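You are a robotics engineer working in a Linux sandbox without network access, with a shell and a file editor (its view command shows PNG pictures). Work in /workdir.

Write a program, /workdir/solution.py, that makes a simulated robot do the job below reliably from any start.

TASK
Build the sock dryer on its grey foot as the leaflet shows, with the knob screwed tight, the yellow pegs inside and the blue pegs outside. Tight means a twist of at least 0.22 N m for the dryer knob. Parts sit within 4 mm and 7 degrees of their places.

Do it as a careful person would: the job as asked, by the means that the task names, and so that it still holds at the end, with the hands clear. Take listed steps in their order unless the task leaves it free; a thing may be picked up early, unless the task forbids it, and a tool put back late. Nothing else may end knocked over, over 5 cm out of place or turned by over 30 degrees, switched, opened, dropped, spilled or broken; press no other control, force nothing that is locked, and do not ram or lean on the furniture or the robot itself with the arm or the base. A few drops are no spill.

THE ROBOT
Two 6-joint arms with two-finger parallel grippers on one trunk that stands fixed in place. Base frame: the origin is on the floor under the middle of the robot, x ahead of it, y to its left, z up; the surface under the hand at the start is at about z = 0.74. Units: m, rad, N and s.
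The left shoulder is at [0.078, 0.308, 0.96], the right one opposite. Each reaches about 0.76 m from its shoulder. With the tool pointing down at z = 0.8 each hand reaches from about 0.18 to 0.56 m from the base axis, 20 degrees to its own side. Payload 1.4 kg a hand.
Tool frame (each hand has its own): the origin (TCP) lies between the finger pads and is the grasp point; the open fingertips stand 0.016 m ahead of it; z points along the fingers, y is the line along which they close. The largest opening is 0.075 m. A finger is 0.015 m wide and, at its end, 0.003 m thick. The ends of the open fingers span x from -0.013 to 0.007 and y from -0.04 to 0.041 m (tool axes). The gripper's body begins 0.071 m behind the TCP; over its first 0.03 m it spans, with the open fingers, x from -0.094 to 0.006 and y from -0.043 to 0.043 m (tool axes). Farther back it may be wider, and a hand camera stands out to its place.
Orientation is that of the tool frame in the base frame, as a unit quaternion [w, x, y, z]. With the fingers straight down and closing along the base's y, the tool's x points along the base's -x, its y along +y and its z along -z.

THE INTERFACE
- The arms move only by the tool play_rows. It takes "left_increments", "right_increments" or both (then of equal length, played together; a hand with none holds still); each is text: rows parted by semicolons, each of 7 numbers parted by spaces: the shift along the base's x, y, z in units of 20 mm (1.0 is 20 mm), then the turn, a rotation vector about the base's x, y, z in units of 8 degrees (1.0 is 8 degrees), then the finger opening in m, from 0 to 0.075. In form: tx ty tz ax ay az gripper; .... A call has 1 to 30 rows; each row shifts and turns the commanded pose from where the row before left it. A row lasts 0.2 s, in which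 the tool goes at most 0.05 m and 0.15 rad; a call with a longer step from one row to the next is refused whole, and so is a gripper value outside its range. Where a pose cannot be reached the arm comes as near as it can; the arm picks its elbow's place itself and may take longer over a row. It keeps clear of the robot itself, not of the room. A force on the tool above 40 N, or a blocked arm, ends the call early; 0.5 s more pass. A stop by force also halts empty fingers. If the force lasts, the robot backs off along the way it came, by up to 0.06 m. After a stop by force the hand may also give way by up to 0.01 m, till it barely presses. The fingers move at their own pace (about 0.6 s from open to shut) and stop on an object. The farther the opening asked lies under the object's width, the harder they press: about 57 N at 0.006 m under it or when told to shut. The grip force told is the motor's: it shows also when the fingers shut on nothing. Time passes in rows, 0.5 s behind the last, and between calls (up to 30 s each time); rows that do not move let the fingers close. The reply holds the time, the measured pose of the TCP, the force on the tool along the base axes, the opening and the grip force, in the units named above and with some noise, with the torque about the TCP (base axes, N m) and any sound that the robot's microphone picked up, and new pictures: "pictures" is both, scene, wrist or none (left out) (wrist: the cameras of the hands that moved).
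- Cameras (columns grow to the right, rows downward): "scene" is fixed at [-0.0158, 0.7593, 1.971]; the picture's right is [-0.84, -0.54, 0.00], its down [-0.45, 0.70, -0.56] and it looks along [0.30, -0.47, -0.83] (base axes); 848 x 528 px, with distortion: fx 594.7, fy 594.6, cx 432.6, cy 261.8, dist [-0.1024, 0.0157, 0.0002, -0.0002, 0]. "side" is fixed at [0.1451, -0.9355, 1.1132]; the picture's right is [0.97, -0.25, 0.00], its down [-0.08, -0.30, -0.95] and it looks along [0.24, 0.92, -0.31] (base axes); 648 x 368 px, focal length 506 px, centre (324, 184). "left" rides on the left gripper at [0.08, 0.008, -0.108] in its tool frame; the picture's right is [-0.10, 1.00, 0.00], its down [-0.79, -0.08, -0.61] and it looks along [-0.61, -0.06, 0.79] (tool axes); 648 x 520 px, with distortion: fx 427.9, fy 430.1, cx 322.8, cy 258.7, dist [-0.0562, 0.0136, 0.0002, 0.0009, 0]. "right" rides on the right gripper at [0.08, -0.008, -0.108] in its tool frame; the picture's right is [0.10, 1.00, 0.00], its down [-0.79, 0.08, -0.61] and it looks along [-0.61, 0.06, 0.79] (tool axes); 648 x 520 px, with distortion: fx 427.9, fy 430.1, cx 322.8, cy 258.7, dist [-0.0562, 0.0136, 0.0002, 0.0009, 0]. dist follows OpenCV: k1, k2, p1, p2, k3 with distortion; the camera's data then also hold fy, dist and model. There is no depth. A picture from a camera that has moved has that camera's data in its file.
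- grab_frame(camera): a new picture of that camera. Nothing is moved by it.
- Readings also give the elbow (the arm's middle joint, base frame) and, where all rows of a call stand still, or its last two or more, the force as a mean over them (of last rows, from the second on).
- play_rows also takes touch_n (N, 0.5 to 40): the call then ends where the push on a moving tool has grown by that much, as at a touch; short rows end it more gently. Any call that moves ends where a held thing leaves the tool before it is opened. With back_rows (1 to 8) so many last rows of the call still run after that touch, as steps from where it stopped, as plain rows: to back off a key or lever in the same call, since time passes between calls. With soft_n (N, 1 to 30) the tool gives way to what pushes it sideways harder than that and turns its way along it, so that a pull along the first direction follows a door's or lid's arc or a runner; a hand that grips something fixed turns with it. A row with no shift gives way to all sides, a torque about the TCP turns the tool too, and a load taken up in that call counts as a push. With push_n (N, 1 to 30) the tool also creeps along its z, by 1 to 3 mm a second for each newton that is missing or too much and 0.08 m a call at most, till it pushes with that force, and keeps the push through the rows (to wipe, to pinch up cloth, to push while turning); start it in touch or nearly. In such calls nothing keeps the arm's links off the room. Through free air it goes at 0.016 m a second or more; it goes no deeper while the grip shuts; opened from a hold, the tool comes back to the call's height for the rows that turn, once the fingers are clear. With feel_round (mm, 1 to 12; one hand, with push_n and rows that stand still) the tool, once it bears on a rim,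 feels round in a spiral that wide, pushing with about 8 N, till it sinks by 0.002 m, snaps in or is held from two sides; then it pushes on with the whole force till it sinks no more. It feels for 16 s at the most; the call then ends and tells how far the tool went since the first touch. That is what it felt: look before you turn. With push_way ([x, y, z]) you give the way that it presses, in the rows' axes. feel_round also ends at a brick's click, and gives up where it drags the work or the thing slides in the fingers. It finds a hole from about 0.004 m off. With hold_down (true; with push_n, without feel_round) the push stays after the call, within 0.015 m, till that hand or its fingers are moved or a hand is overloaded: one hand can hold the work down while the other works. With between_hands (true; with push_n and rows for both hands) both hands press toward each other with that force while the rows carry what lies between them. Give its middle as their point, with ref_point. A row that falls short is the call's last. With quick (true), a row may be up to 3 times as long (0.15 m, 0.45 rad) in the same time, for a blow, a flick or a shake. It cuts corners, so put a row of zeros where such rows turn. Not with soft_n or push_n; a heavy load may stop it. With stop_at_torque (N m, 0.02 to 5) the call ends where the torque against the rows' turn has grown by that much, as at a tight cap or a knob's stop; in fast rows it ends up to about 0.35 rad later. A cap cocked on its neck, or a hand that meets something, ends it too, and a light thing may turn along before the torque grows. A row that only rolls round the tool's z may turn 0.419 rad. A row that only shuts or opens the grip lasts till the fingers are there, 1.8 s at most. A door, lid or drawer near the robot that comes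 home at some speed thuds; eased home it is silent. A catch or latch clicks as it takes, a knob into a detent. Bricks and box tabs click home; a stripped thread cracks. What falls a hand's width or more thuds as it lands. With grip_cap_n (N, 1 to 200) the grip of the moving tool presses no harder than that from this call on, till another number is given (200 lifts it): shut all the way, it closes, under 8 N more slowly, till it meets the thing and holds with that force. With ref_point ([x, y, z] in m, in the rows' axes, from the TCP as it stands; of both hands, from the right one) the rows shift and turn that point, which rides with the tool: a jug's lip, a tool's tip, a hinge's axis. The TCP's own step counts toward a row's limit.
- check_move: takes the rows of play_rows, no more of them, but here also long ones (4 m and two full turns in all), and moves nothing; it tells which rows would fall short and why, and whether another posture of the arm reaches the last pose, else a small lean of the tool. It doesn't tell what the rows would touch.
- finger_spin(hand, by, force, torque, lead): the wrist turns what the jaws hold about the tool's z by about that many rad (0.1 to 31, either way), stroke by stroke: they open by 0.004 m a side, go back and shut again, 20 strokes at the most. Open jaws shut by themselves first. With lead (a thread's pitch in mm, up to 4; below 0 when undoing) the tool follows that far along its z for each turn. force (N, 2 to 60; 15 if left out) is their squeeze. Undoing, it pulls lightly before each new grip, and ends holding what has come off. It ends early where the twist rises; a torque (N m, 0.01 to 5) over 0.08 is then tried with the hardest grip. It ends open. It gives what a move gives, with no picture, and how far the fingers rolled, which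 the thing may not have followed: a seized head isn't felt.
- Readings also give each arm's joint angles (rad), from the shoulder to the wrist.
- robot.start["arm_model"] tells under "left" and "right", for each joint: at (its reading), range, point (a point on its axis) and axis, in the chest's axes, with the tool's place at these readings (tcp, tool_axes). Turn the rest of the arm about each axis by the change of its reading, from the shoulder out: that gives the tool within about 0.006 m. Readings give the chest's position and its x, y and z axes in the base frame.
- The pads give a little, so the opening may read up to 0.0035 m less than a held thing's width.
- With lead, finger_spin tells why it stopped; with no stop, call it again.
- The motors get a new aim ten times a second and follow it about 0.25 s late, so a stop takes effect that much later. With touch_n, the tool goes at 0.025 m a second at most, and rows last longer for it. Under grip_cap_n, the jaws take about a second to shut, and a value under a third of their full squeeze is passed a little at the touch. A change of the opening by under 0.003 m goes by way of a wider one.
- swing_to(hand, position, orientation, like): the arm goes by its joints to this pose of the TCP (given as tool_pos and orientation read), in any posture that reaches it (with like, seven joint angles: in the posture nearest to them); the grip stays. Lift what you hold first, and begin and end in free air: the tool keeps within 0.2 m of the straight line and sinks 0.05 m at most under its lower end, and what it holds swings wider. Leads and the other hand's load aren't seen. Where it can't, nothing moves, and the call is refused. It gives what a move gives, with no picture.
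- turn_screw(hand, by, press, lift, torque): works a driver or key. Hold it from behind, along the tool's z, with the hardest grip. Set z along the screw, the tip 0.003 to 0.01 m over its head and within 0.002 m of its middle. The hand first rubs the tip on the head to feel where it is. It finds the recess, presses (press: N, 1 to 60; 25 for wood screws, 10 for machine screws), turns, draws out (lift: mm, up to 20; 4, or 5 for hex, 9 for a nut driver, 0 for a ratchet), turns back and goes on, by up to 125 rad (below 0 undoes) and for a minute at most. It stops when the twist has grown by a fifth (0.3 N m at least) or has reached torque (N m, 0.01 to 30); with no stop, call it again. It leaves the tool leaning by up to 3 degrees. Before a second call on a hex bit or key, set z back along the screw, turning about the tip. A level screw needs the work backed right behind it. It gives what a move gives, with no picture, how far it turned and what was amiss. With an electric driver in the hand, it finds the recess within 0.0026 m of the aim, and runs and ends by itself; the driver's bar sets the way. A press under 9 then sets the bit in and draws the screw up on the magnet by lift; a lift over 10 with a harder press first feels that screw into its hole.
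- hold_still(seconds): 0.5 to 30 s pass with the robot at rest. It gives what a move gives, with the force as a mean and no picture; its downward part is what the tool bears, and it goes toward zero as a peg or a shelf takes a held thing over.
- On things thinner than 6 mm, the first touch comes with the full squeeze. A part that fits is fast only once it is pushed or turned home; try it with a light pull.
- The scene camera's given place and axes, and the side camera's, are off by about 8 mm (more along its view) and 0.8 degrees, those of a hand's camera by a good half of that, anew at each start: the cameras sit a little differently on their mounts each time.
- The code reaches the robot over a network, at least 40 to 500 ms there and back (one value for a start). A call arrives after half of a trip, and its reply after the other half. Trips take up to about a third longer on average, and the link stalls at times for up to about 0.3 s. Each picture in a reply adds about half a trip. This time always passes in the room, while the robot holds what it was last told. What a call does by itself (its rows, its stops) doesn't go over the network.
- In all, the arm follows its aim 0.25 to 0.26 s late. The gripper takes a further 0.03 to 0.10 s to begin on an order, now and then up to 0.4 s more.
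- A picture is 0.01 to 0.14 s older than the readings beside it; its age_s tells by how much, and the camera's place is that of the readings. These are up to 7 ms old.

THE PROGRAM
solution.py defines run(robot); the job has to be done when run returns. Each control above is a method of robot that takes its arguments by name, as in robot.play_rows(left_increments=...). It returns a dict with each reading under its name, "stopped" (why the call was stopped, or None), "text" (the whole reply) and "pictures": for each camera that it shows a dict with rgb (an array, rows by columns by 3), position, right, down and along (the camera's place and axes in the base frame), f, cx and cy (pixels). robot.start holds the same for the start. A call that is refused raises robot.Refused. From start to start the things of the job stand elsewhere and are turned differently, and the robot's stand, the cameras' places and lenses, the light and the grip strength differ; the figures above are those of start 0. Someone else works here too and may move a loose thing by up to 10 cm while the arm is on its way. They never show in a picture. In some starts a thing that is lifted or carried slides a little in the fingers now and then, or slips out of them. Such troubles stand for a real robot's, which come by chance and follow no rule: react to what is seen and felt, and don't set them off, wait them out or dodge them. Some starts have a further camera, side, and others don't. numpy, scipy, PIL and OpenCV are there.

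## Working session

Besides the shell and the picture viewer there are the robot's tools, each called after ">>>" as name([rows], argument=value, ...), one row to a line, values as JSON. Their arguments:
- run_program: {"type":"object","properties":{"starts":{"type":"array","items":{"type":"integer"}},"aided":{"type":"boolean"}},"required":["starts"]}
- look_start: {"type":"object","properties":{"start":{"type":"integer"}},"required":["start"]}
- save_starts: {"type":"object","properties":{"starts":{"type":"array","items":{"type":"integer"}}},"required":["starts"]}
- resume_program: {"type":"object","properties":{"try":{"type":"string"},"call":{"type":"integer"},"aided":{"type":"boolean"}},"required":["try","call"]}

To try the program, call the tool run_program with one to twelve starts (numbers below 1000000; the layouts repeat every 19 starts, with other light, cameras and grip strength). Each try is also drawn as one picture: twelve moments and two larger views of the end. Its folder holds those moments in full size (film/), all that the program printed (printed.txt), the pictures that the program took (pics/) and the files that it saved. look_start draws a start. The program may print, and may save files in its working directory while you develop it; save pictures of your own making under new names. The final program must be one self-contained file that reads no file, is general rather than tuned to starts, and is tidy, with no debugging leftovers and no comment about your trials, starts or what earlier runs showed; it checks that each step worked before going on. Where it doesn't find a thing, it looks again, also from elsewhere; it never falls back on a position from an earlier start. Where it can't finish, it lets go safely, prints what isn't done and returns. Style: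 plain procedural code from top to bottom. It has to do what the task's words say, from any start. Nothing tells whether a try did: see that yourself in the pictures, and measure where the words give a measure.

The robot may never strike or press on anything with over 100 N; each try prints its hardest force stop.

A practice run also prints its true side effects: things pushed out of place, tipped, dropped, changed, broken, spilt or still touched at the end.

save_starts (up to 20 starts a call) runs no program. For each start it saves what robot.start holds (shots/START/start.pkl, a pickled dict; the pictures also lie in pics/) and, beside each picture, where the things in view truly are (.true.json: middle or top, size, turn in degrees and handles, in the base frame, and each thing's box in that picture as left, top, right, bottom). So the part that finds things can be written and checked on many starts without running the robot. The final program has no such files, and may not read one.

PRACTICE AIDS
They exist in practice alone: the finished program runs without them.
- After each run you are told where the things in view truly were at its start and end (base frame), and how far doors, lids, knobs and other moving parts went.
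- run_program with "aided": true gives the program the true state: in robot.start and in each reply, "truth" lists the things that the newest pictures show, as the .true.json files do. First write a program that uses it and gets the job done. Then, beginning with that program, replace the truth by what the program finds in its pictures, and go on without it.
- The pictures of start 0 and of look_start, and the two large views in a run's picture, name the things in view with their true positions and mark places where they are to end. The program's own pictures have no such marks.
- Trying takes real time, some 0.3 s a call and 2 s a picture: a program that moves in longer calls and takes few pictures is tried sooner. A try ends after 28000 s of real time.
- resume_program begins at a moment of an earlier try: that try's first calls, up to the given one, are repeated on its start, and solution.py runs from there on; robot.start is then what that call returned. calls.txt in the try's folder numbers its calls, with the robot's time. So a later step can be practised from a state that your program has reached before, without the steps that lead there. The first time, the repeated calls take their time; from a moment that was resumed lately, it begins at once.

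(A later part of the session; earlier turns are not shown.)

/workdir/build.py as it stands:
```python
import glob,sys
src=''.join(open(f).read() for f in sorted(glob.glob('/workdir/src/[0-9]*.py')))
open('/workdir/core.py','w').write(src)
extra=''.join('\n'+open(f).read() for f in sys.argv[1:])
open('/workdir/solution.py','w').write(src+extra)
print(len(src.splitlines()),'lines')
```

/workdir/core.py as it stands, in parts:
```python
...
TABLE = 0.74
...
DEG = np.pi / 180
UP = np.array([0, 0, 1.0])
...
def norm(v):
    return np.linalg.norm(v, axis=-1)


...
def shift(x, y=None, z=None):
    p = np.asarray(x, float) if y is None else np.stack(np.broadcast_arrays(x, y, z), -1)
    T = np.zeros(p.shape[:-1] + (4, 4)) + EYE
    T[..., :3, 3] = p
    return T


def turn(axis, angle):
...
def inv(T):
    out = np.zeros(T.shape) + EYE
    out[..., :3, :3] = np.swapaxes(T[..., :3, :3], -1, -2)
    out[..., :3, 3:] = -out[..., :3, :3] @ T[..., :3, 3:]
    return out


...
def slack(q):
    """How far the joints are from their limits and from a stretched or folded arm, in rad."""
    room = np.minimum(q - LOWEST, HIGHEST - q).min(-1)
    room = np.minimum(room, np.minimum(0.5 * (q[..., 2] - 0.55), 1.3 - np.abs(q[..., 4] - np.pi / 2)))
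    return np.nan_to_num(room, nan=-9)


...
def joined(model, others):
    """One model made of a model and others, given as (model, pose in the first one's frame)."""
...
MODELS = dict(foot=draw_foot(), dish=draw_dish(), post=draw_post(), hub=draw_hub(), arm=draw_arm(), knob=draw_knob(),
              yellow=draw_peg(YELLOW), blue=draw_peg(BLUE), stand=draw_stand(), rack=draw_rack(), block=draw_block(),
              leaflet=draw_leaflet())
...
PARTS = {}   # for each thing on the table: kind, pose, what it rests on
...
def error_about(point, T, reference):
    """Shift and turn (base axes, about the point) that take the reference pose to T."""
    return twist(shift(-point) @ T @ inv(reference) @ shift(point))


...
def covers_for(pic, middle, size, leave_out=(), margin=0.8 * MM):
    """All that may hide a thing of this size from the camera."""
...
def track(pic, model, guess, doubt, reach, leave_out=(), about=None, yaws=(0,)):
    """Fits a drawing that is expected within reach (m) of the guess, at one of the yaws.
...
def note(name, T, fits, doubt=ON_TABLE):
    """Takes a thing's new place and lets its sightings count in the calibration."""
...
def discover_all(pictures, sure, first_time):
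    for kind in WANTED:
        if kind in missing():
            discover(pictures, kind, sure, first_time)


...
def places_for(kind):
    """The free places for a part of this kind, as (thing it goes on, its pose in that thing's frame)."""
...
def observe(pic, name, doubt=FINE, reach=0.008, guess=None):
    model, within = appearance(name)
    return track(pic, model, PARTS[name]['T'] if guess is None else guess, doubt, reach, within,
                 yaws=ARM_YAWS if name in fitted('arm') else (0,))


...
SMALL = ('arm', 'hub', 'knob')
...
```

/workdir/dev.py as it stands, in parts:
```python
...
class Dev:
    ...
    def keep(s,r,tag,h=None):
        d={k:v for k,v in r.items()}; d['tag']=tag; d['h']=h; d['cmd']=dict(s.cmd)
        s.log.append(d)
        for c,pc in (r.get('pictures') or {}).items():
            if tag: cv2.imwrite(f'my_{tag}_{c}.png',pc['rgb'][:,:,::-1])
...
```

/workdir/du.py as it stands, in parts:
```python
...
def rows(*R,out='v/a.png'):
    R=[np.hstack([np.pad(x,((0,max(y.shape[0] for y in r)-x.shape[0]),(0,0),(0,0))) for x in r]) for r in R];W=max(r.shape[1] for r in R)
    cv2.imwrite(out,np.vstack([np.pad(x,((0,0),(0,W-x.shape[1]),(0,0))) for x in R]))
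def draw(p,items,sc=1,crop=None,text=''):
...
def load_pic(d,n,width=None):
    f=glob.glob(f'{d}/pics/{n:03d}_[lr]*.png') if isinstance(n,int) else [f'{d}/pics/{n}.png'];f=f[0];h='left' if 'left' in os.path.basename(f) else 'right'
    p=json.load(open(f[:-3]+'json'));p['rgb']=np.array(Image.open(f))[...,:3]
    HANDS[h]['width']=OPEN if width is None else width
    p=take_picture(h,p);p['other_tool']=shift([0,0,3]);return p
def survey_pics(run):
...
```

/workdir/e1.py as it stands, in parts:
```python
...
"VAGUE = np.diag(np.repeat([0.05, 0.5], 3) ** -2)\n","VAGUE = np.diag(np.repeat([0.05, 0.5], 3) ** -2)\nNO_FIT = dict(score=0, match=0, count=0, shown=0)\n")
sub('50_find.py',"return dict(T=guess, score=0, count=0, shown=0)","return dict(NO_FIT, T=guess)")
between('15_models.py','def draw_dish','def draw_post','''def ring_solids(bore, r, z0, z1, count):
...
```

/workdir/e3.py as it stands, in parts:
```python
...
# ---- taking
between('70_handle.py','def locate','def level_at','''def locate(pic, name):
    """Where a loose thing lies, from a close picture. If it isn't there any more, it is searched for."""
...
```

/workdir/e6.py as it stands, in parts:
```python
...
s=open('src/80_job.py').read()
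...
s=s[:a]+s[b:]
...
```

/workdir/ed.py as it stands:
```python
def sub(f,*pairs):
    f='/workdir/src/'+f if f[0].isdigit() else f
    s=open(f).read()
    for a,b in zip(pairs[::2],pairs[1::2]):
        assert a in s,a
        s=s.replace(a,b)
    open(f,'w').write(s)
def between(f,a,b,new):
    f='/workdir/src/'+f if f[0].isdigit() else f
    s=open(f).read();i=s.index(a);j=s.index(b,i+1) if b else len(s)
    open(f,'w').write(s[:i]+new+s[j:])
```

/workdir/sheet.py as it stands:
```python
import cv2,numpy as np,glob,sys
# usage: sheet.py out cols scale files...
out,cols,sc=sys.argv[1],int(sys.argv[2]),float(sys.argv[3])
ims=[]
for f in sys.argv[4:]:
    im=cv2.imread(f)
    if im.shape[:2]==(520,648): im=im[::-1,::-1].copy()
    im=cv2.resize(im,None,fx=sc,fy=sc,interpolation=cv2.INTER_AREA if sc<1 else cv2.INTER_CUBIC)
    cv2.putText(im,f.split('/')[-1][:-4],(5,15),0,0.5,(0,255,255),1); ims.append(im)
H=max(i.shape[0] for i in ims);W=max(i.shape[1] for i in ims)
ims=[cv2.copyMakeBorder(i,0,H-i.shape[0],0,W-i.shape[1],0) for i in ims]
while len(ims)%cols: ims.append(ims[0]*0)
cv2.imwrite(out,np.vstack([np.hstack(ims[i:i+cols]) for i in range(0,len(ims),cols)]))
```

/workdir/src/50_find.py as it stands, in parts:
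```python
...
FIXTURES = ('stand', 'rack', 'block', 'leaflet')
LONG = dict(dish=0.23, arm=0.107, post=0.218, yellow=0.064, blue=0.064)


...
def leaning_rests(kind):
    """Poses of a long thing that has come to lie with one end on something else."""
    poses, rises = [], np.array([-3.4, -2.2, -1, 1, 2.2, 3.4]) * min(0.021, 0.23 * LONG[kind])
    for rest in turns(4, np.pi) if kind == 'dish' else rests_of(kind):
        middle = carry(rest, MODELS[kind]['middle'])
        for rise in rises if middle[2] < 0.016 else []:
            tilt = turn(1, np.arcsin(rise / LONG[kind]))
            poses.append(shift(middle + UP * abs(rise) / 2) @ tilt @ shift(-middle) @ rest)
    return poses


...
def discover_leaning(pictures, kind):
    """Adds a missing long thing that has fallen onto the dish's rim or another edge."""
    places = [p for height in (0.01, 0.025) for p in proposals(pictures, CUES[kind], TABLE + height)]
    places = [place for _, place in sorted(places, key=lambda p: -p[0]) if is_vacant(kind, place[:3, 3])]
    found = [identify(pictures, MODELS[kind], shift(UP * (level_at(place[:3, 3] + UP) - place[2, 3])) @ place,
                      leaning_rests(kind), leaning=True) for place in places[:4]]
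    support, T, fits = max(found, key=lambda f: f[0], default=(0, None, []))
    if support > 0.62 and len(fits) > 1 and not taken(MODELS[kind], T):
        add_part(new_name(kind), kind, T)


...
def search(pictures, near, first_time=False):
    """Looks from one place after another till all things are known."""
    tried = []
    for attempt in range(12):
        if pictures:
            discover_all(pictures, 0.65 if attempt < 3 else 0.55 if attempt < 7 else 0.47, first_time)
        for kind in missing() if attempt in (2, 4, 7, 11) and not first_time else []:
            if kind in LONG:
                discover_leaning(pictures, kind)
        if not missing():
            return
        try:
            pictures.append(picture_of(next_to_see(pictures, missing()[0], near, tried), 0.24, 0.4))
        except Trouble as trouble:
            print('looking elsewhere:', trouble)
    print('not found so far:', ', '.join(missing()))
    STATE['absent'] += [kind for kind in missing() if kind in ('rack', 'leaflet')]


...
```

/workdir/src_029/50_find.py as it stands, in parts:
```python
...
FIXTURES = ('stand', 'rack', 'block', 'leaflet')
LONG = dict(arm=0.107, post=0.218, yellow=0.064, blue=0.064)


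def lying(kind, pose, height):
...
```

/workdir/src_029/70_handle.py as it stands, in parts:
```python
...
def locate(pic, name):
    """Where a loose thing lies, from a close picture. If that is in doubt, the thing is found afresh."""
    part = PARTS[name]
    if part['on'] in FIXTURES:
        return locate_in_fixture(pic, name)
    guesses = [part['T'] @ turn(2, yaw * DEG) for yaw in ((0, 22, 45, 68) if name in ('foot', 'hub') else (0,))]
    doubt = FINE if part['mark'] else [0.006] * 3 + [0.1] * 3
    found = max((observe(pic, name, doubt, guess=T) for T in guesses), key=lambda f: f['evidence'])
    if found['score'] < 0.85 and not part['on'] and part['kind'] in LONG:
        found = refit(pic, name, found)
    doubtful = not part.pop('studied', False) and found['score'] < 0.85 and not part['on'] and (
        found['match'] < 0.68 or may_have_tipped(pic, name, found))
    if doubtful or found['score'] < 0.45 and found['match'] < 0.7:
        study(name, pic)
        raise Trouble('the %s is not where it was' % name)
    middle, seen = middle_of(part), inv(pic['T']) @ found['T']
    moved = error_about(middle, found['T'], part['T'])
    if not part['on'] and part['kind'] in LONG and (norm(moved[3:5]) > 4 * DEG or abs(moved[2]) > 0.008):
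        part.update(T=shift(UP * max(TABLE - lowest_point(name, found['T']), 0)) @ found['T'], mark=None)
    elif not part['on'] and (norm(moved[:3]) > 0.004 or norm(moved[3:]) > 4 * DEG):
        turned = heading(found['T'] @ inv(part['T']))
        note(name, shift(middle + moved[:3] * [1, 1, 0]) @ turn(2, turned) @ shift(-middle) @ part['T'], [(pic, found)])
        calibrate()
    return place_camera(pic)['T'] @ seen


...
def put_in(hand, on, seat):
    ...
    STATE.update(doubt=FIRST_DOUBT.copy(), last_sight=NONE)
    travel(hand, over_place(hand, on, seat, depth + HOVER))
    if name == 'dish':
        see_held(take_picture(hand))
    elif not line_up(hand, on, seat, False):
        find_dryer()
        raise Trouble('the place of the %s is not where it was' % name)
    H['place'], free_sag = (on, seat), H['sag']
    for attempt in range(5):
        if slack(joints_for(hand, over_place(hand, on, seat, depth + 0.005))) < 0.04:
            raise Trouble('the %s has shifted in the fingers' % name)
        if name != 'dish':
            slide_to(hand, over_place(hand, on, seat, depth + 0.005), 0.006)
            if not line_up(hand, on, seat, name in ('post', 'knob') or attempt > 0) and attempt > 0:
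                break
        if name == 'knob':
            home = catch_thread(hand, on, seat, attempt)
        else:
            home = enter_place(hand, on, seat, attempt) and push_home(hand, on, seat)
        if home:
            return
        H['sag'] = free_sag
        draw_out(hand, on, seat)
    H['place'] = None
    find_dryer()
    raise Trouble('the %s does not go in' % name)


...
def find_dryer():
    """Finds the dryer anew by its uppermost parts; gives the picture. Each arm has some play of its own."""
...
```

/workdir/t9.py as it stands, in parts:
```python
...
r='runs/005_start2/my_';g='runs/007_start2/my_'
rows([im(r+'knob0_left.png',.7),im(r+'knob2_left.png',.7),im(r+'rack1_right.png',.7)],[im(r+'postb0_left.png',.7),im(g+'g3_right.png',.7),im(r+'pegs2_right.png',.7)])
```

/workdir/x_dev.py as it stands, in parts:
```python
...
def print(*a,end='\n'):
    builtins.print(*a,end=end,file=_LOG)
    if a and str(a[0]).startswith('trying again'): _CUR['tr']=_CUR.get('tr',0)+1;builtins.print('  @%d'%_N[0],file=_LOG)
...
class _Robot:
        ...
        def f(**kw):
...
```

View /workdir/v/a.png

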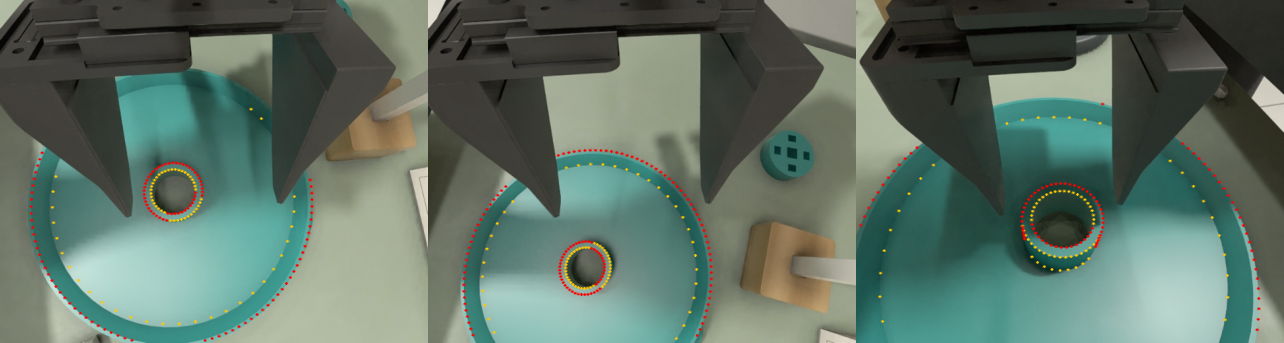

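```bash
cd /workdir && python - <<'E'
from ed import *
sub('50_find.py','LONG = dict(dish=0.23, arm=0.107, post=0.218, yellow=0.064, blue=0.064)\n','LONG = dict(arm=0.107, post=0.218, yellow=0.064, blue=0.064)\nMAY_LEAN = dict(LONG, dish=0.23)\n',
'0.23 * LONG[kind]','0.23 * MAY_LEAN[kind]','rise / LONG[kind]','rise / MAY_LEAN[kind]','            if kind in LONG:','            if kind in MAY_LEAN:',
'"""Poses of a long thing that has come','"""Poses of a thing that has come','"""Adds a missing long thing that has fallen onto the dish\'s rim or another edge."""','"""Adds a missing thing that has fallen partly onto another."""')
sub('70_handle.py',"part['kind'] in LONG and (norm(moved[3:5])","part['kind'] in MAY_LEAN and (norm(moved[3:5])",
"    for attempt in range(5):\n        if slack(","    for attempt in range(3 if name == 'dish' else 5):\n        if slack(",
"""    H['place'] = None
    find_dryer()
    raise""","""    H['place'] = None
    if name != 'dish':
        find_dryer()
    raise""")
E
for s in 132 135; do ls runs/029_start$s/pics | grep png | sed 's/_left.png/l/;s/_right.png/r/' | sed -n 15,85p | tr '\n' ' '; echo; done
```

```text
020l 023l 026l 031r 038r 047r 051l 059l 068l 073l 102l 105l 109l 112l 120l 122l 140l 145l 148l 159l 161l 165r 166r 168r 170l 172r 174r 176r 180l 183r 185l 187r 195l 197r 198r 216l 220l 223l 227l 235l 237l 240l 248l 252l 255r 263r 266r 269r 272l 281r 285r 289r 296r 302r 304l 314l 319l 321l 327l 331l 335l 340l 343l 346r 358r 361r 363r 373r 377r 380r 389r 
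021r 028r 038r 045l 089l 093l 103l 106l 114l 118l 122l 129l 132l 135r 137l 140r 149l 151r 152r 154r 157l 159r 161r 163l 164r 173l 174r 191l 193r 196r 198r 202l 205r 207l 209r 223l 227l 230l 234l 242l 245l 247l 257l 261l 264l 267l 271l 275l 278r 283r 288r 290r 295r 299r 303r 310r 312r 315l 317r 319l 325r 329r 332r 335r 341r 344r 346l 354l 358l 360l 369l 
```

```bash
cd /workdir && python sheet.py v/a.png 4 0.5 runs/029_start132/pics/{161_l,165_r,166_r,168_r,170_l,172_r,174_r,176_r,180_l,183_r,187_r,195_l}*.png;  python sheet.py v/b.png 4 0.5 runs/029_start135/pics/{132_l,135_r,140_r,149_l,151_r,152_r,159_r,161_r,164_r,174_r,191_l,193_r,196_r,205_r,209_r,223_l}*.png
```

```text
(no output)
```

View /workdir/v/a.png

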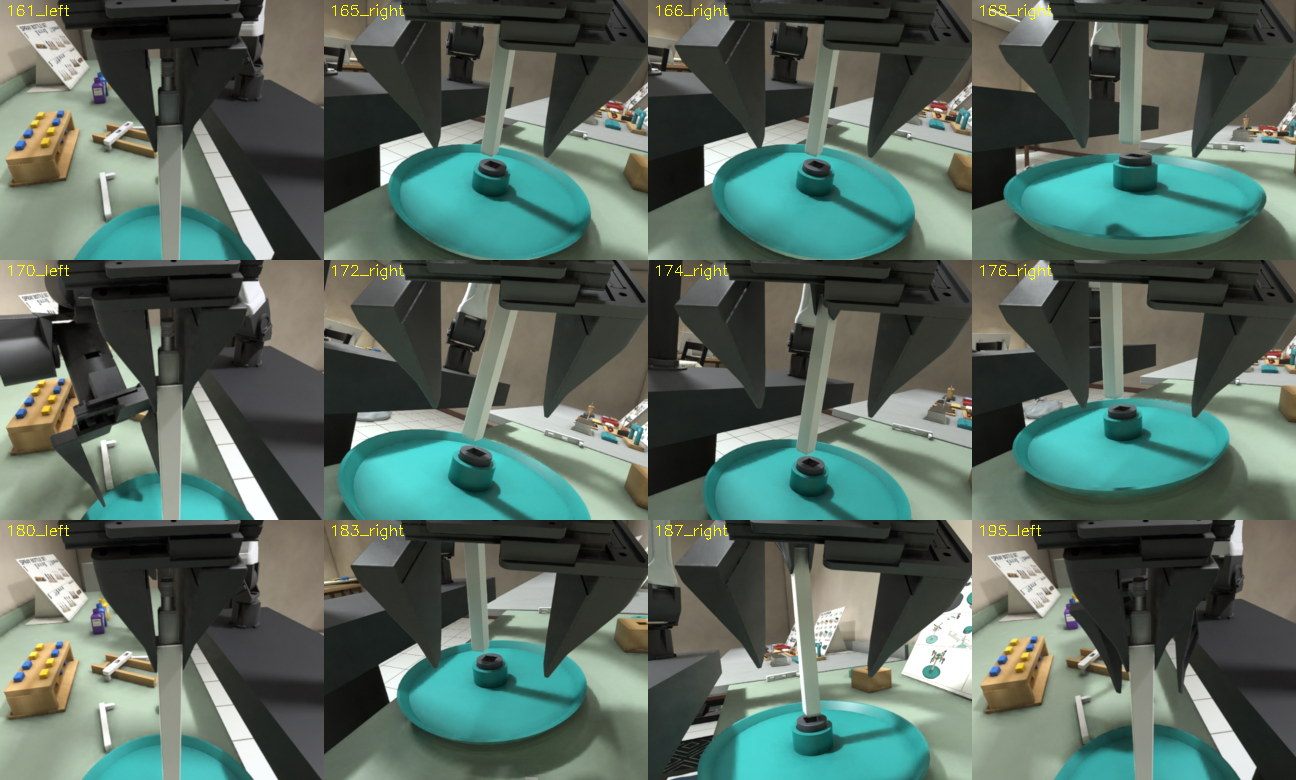

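View /workdir/v/b.png

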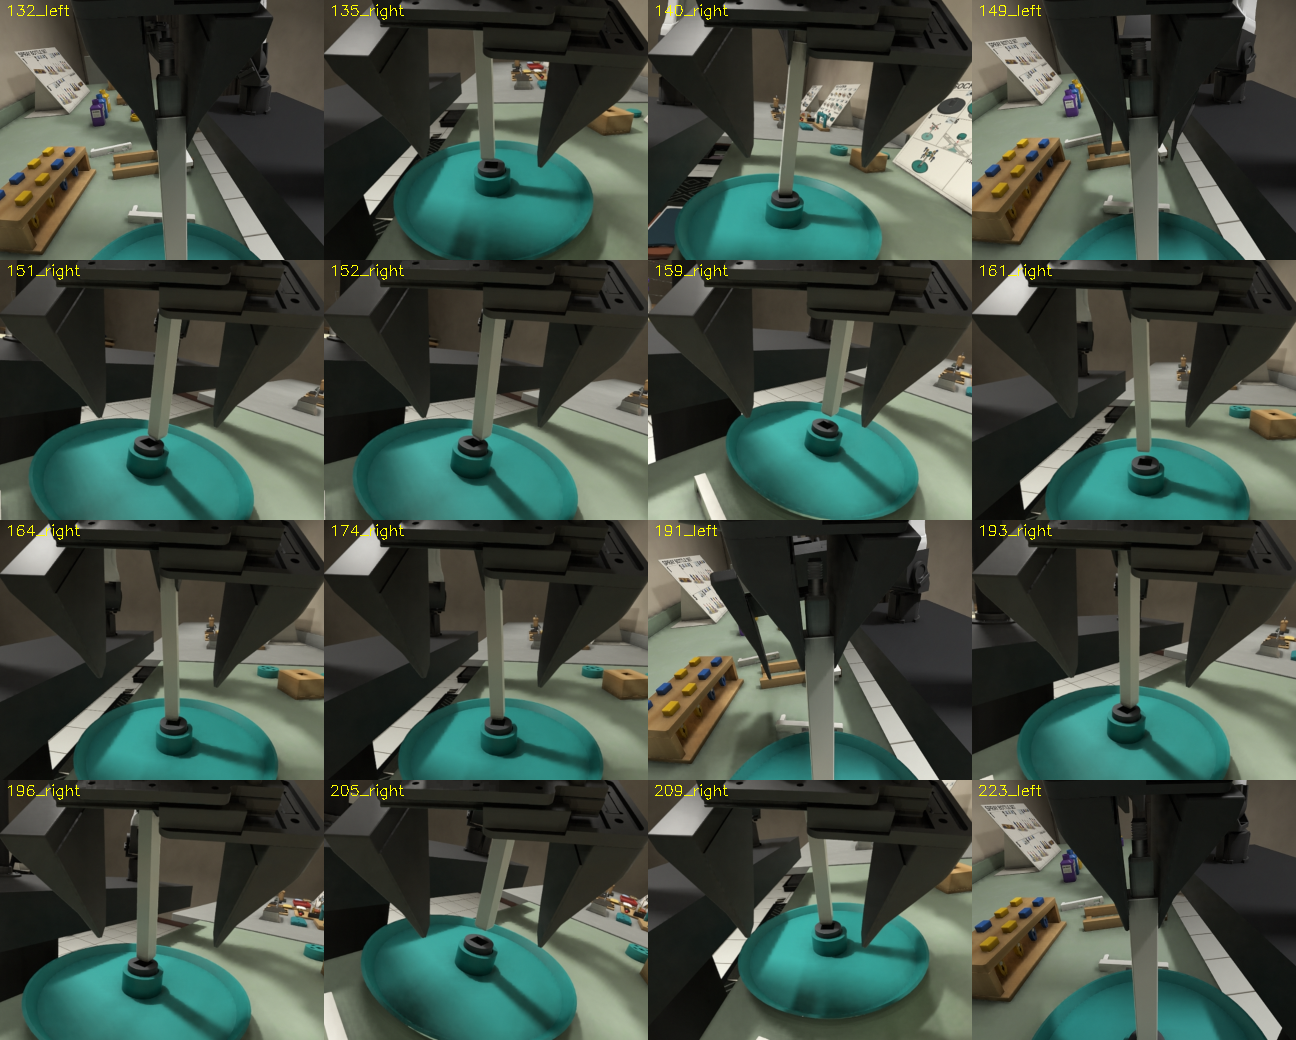

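```bash
cd /workdir && python build.py x_dev.py; cat > t118.py <<'E'
from du import *
import sys
run=sys.argv[1]
x,y,yaw,N={'132':(.295,.042,-91,(165,168,172,174,176,183,187)),'135':(.286,.016,180,(135,140,151,159,161,164,193,196,205,209))}[run]
d,P=survey_pics('029_start'+run);discover_all(P,.65,True)
note('foot',shift([x,y,TABLE])@turn(2,yaw*DEG),[]);pl=places_for('dish')[0];PARTS['dish'].update(T=PARTS['foot']['T']@pl[1],on='foot',state='fitted',place=pl,mark=None)
for n in list(PARTS):
    if PARTS[n]['kind'] in SMALL: del PARTS[n]
P0=PARTS['foot']['T']@shift(UP*(.052+.012));PARTS['post'].update(on=None,T=P0);I=[]
both=joined(MODELS['foot'],[(MODELS['dish'],pl[1])]);K=[1e3,1e3,1e3,57,57,57];keep=[]
for n in N:
    p=load_pic(d,n);u=track(p,both,PARTS['foot']['T'],[.005]*3+[.02,.02,.05],.018,['foot','dish','post'])
    ch=u['T']@inv(PARTS['foot']['T'])
    h=max((observe(p,'post',[.004]*3+[.03]*3,.012,ch@P0@shift(UP*z)@turn(0,a)@turn(1,b)) for z in(-.006,.004) for a in(-.03,.03) for b in(-.03,.03)),key=lambda f:f['evidence']);PARTS['post']['T']=h['T']
    a=observe(p,'foot',[0.005, 0.005, 0.002, 0.02, 0.02, 0.06],.009,u['T'])
    print(n,'both %.2f n%d'%(u['match'],u['count']),error_about(P0[:3,3],u['T'],PARTS['foot']['T'])*K,'post %.2f n%d'%(h['match'],h['count']),error_about(P0[:3,3],h['T'],P0)*K,'foot %.2f n%d'%(a['match'],a['count']),(error_about(P0[:3,3],a['T'],u['T'])*K)[:3])
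    cov=covers_for(p,P0[:3,3],.1,['foot']);I.append(draw(p,[(MODELS['foot'],a['T'],cov)],3,(130,100),'%d %.2f'%(n,a['match'])));keep.append((p,u['T'],h['T']))
rows(I[:5],I[5:],out='v/a%s.png'%run)
E
(python t118.py 132 > v/o1.txt 2>&1 & python t118.py 135 > v/o2.txt 2>&1; wait); cat v/o1.txt v/o2.txt; python -c "
import cv2,numpy as np
cv2.imwrite('v/a.png',np.vstack([cv2.imread('v/a132.png'),cv2.imread('v/a135.png')]))"
```

```text
3055 lines
165 both 0.85 n196 [-2.73 -2.04 -0.37  0.08  0.26 -0.29] post 0.89 n62 [-7.27 -7.31  2.48  1.43  1.62 -0.49] foot 0.96 n46 [-0.22  0.91 -0.2 ]
168 both 0.77 n163 [-3.06 -2.96  0.6  -0.24  0.57 -0.14] post 0.76 n43 [ -6.39  -9.8  -12.1   -2.94  -0.61  -0.28] foot 0.79 n21 [-0.3  -0.19  0.05]
172 both 0.86 n180 [-2.58 -2.86  0.01 -0.06  0.22 -0.25] post 0.90 n69 [-8.81 -7.91  1.62 -2.83  0.17 -0.79] foot 0.95 n46 [-0.24  0.93 -0.24]
174 both 0.84 n178 [-3.19 -2.69 -0.54 -0.23  0.13 -0.1 ] post 0.72 n68 [-8.87 -9.34  1.94  0.88  2.12 -0.41] foot 0.94 n46 [-0.29  0.59 -0.27]
176 both 0.83 n182 [-2.75 -2.35  0.31 -0.04  0.25  0.03] post 0.67 n37 [-9.48 -7.61  2.05 -2.76 -0.17 -0.05] foot 0.92 n44 [-0.66  0.95  0.11]
183 both 0.81 n174 [-2.76 -1.94 -0.33  0.12  0.14 -0.06] post 0.77 n43 [-11.05  -7.47   2.03   1.07   2.67  -0.13] foot 0.95 n47 [-0.44  1.08 -0.21]
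187 both 0.79 n167 [-1.93 -1.87 -0.79  0.13  0.79 -0.14] post 0.93 n86 [-2.78 -7.86 -4.13 -2.06  1.06  0.65] foot 0.76 n30 [ 0.55  0.66 -0.16]
135 both 0.83 n188 [ 0.18 -0.91 -0.8  -0.04  0.4   0.08] post 0.67 n43 [-3.2  -3.64  0.98 -2.24 -0.51 -0.47] foot 0.91 n40 [-0.75  0.72 -0.41]
140 both 0.84 n182 [ 0.23 -0.57 -2.58 -0.12  0.45 -0.15] post 0.94 n86 [ -1.57  -0.45 -10.14   1.16  -0.32  -0.58] foot 0.77 n25 [-0.21  0.92  0.03]
151 both 0.79 n173 [-0.   -1.13 -0.4  -0.24  0.14  0.12] post 0.88 n64 [ 5.7   2.89 -3.97  2.26 -2.3  -0.36] foot 0.81 n33 [-0.87  0.53 -0.  ]
159 both 0.77 n173 [-1.73 -0.02 -0.61 -0.17  0.16  0.08] post 0.88 n55 [-0.4   0.29  4.26  1.87 -2.07 -0.37] foot 0.86 n42 [-1.04  1.26 -0.15]
161 both 0.77 n164 [-0.22  0.21 -0.51 -0.11  0.4   0.08] post 0.94 n82 [-2.09  0.71  4.17  1.82 -1.25 -0.31] foot 0.82 n40 [-0.88  0.18 -0.46]
164 both 0.74 n157 [-0.17  0.13 -0.49 -0.13  0.41  0.02] post 0.93 n87 [-1.76 -0.06 -5.87  1.66 -0.97 -0.45] foot 0.77 n29 [-0.73  0.85 -0.16]
193 both 0.79 n174 [ 0.09 -1.57 -0.19 -0.35  0.18  0.07] post 0.85 n69 [ 3.2  -1.29 -5.92  2.   -2.39 -0.3 ] foot 0.78 n29 [-0.8   0.43  0.06]
196 both 0.78 n172 [ 0.11 -0.86 -0.05 -0.22  0.17  0.02] post 0.73 n53 [ 4.81 -4.24 -3.18  1.19 -2.83 -0.38] foot 0.77 n30 [-0.9   0.72  0.07]
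205 both 0.77 n166 [-0.38 -1.45 -1.22 -0.13  0.34  0.11] post 0.87 n47 [-0.3  -1.1   4.12  1.69 -1.3  -0.24] foot 0.93 n44 [-1.13  1.25 -0.33]
209 both 0.75 n167 [ 0.7  -0.85  0.12 -0.    0.38  0.05] post 0.87 n49 [-0.83 -0.8  -5.69  1.75 -1.14 -0.24] foot 0.70 n27 [-0.73  1.3   0.01]
```

View /workdir/v/a.png

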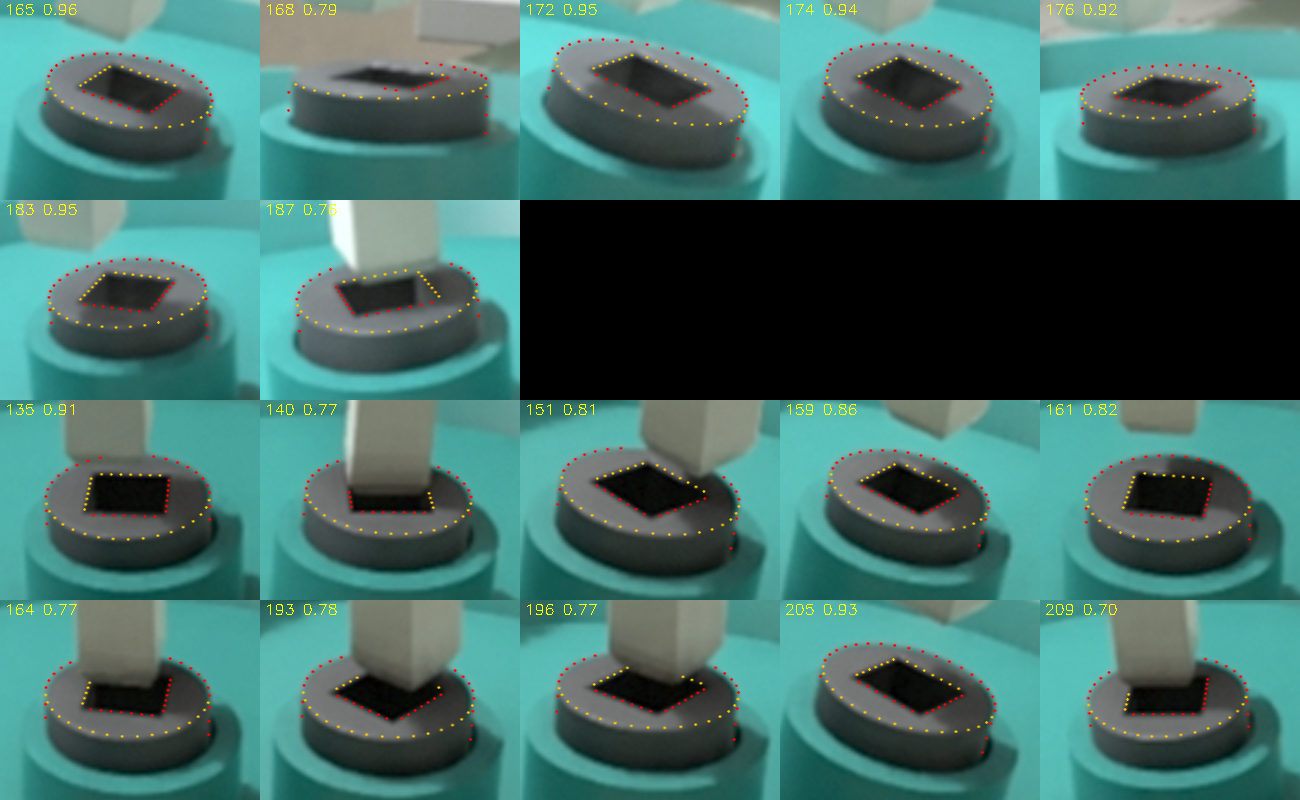

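```bash
cd /workdir && ls && diff -r src src_029; python final.py check; wc -l src/* solution_029_final.py
```

```text
__pycache__
a0.txt
a1.txt
build.py
cal1.pkl
cal1.py
cal1.txt
cal2.py
cal3.pkl
cal3.py
cal4.pkl
cal4.py
col1.py
core.py
core_old.py
cover.py
d1.txt
d2.txt
dev.py
dry.py
dry.txt
du.py
e1.py
e2.py
e3.py
e4.py
e5.py
e6.py
ed.py
eng.py
final.py
fr1.py
fr2.py
geo.py
kin.py
lg.py
log.txt
models.py
ov.py
p.prof
pics
runs
sheet.py
shots
solution.py
solution_027_final.py
solution_029_final.py
src
src_018
src_019
src_021
src_022
src_023
src_023pre
src_024
src_025
src_026
src_027
src_029
src_prewrap
start0
t1.pkl
t1.py
t10.py
t100.py
t101.py
t102.py
t103.py
t104.py
t105.py
t106.py
t107.py
t108.py
t109.py
t11.py
t110.py
t111.py
t112.py
t113.py
t114.py
t115.py
t116.py
t117.py
t118.py
t12.py
t13.py
t14.py
t15.py
t16.py
t17.py
t18.py
t19.py
t2.py
t20.py
t21.py
t22.py
t23.py
t24.py
t3.py
t30.py
t31.py
t32.py
t33.py
t34.py
t35.py
t36.py
t37.py
t38.py
t39.py
t4.py
t40.py
t41.py
t42.py
t43.py
t44.py
t45.py
t46.py
t5.py
t50.py
t51.py
t52.py
t53.py
t54.py
t55.py
t56.py
t57.py
t58.py
t6.py
t60.py
t61.py
t62.py
t63.py
t64.py
t65.py
t66.py
t67.py
t7.py
t70.py
t71.py
t72.py
t73.py
t74.py
t75.py
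t76.py
t8.py
t80.py
t81.py
t82.py
t83.py
t84.py
t85.py
t86.py
t87.py
t9.py
t90.py
t91.py
t92.py
t93.py
t94.py
t95.py
t96.py
t97.py
t98.py
t99.py
texts.txt
tools_list.py
tx.py
util.py
v
wrap.py
x_chk.py
x_dev.py
x_drop.py
x_lab.py
x_play.py
x_res.py
x_survey.py
diff -r src/50_find.py src_029/50_find.py
12d11
< MAY_LEAN = dict(LONG, dish=0.23)
56,58c55,57
<     """Poses of a thing that has come to lie with one end on something else."""
<     poses, rises = [], np.array([-3.4, -2.2, -1, 1, 2.2, 3.4]) * min(0.021, 0.23 * MAY_LEAN[kind])
<     for rest in turns(4, np.pi) if kind == 'dish' else rests_of(kind):
---
>     """Poses of a long thing that has come to lie with one end on something else."""
>     poses, rises = [], np.array([-3.4, -2.2, -1, 1, 2.2, 3.4]) * min(0.021, 0.23 * LONG[kind])
>     for rest in rests_of(kind):
61c60
<             tilt = turn(1, np.arcsin(rise / MAY_LEAN[kind]))
---
>             tilt = turn(1, np.arcsin(rise / LONG[kind]))
283c282
<     """Adds a missing thing that has fallen partly onto another."""
---
>     """Adds a missing long thing that has fallen onto the dish's rim or another edge."""
424c423
<             if kind in MAY_LEAN:
---
>             if kind in LONG:
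diff -r src/70_handle.py src_029/70_handle.py
96c96
<     if not part['on'] and part['kind'] in MAY_LEAN and (norm(moved[3:5]) > 4 * DEG or abs(moved[2]) > 0.008):
---
>     if not part['on'] and part['kind'] in LONG and (norm(moved[3:5]) > 4 * DEG or abs(moved[2]) > 0.008):
630c630
<     for attempt in range(3 if name == 'dish' else 5):
---
>     for attempt in range(5):
646,647c646
<     if name != 'dish':
<         find_dryer()
---
>     find_dryer()
3031 lines; {120: 0, 130: 0, 140: 0, 150: 0}
   156 src/10_geom.py
   228 src/15_models.py
   218 src/20_move.py
   260 src/30_vision.py
    86 src/35_calibrate.py
   213 src/40_room.py
   449 src/50_find.py
   265 src/60_plan.py
   827 src/70_handle.py
   353 src/80_job.py
  3029 solution_029_final.py
  6084 total
```

```bash
cd /workdir && cp solution_029_final.py solution.py && grep -n "^def " src/70_handle.py src/80_job.py && cat final.py
```

```text
src/70_handle.py:16:def observe(pic, name, doubt=FINE, reach=0.008, guess=None):
src/70_handle.py:22:def look(hand):
src/70_handle.py:36:def locate_in_fixture(pic, name):
src/70_handle.py:50:def refit(pic, name, found):
src/70_handle.py:61:def may_have_tipped(pic, name, found):
src/70_handle.py:69:def study(name, *pictures):
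src/70_handle.py:79:def locate(pic, name):
src/70_handle.py:105:def find_again(model, names, enough=0.5):
src/70_handle.py:121:def lose(name):
src/70_handle.py:126:def look_in_hole(name, part, on, T, seat):
src/70_handle.py:150:def look_for_lost(pictures=()):
src/70_handle.py:162:def level_at(point):
src/70_handle.py:169:def long_heading(name):
src/70_handle.py:174:def close_on(hand, name, at, grip, width, awkward=False):
src/70_handle.py:198:def set_opening(hand, opening):
src/70_handle.py:203:def take(hand, name, number):
src/70_handle.py:225:def take_up(hand, name, number):
src/70_handle.py:243:def suits_opening(post, gripper, width):
src/70_handle.py:249:def fit_held(pic, hand, may_be_twin):
src/70_handle.py:291:def see_held(pic, may_be_twin=False):
src/70_handle.py:306:def let_go(hand, state, on=None, back=0.035):
src/70_handle.py:316:def revise_grasp(hand, T):
src/70_handle.py:324:def hand_over(giver, goals):
src/70_handle.py:370:def spread_at(found, spread, point):
src/70_handle.py:377:def tip_of(name):
src/70_handle.py:381:def sight_on(pic, on, change, tip):
src/70_handle.py:399:def align(hand, on, pic):
src/70_handle.py:427:def watch(hand, on, mouth):
src/70_handle.py:436:def press(hand, goals, forces, step=0.003):
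src/70_handle.py:450:def choose_place(hand):
src/70_handle.py:462:def over_place(hand, on, seat, height, aside=(0, 0), tilt=(0, 0, 0)):
src/70_handle.py:470:def off_place(name, on, seat):
src/70_handle.py:475:def line_up(hand, on, seat, thorough):
src/70_handle.py:492:def work(hand, on, seat, steps, pace=0.003):
src/70_handle.py:499:def poise(hand, goal):
src/70_handle.py:507:def goes_in(hand, on, seat):
src/70_handle.py:517:def peck(hand, on, seat):
src/70_handle.py:532:def draw_in(hand, on, seat, mouth, way):
src/70_handle.py:550:def sway(hand, on, seat, height, down, sideways, tilt, twisting):
src/70_handle.py:560:def enter_place(hand, on, seat, attempt):
src/70_handle.py:577:def beside_slot(pic, name, on, seat):
src/70_handle.py:585:def push_home(hand, on, seat):
src/70_handle.py:614:def put_in(hand, on, seat):
src/70_handle.py:651:def draw_out(hand, on, seat):
src/70_handle.py:664:def seen_height(pic, name):
src/70_handle.py:684:def lowest_seen(pic, name, enough):
src/70_handle.py:700:def with_fitted(name):
src/70_handle.py:709:def restack(root, T):
src/70_handle.py:717:def find_dryer():
src/70_handle.py:742:def round_the_stud(hand, axis, grip, angles, height):
src/70_handle.py:747:def catch_thread(hand, on, seat, attempt):
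src/70_handle.py:766:def twist_on_knob(hand, axis):
src/70_handle.py:773:def lean_on_knob(hand, axis, grip):
src/70_handle.py:784:def tighten():
src/80_job.py:12:def way_gap(name, sites):
src/80_job.py:22:def choose_site():
src/80_job.py:36:def with_dryer(site):
src/80_job.py:40:def within_reach(name, room):
src/80_job.py:45:def free_spots(name, pose, turning):
src/80_job.py:59:def move_aside(name):
src/80_job.py:79:def set_down(hand, spot):
src/80_job.py:91:def put_away(hand, wanted=()):
src/80_job.py:110:def slide_foot(site):
src/80_job.py:146:def make_room():
src/80_job.py:176:def holder():
src/80_job.py:180:def fetch(kind):
src/80_job.py:199:def check_seat(pic, name):
src/80_job.py:214:def fit_one(kind):
src/80_job.py:236:def inspect():
src/80_job.py:248:def back_off(hand):
src/80_job.py:268:def check_foot():
src/80_job.py:275:def recover(troubles):
src/80_job.py:293:def attempt_to(action, *arguments, tries=1):
src/80_job.py:305:def lower_and_open(hand):
src/80_job.py:312:def withdraw():
src/80_job.py:324:def open_steps():
src/80_job.py:334:def build():
src/80_job.py:347:def run(robot):
"""builds solution.py without debug lines and lints it"""
import glob,ast,re,sys,builtins,collections
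src=''.join(l for f in sorted(glob.glob('/workdir/src/[0-9]*.py')) for l in open(f) if '# DEBUG' not in l)
open('/workdir/v/final.py' if 'check' in sys.argv else '/workdir/solution.py','w').write(src)
tree=ast.parse(src);loads=collections.Counter(n.id for n in ast.walk(tree) if isinstance(n,ast.Name) and isinstance(n.ctx,ast.Load))
top=set()
for n in tree.body:
    names=[n.name] if isinstance(n,(ast.FunctionDef,ast.ClassDef)) else [a.asname or a.name for a in n.names] if isinstance(n,(ast.Import,ast.ImportFrom)) else [m.id for t in getattr(n,'targets',[]) for m in ast.walk(t) if isinstance(m,ast.Name)]
    for k in names:
        if k in top: print('twice',k)
        top.add(k)
        if not loads[k] and k!='run': print('unused',k)
for f in tree.body:
    if isinstance(f,ast.FunctionDef):
        st={n.id for n in ast.walk(f) if isinstance(n,ast.Name) and isinstance(n.ctx,ast.Store)}|{a.arg for a in ast.walk(f) if isinstance(a,ast.arg)}|{g.name for g in ast.walk(f) if isinstance(g,(ast.FunctionDef,ast.ExceptHandler))}
        ld={n.id for n in ast.walk(f) if isinstance(n,ast.Name) and isinstance(n.ctx,ast.Load)}
        if st-ld-{'_',f.name,None}: print(f.name,'unused',st-ld-{'_',f.name})
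        if ld-st-top-set(dir(builtins)): print(f.name,'UNDEFINED',ld-st-top-set(dir(builtins)))
        if (st&top)-{f.name}: print(f.name,'shadows',(st&top)-{f.name})
L=src.splitlines();print(len(L),'lines;',{w:sum(len(l)>w for l in L) for w in(120,130,140,150)})
```

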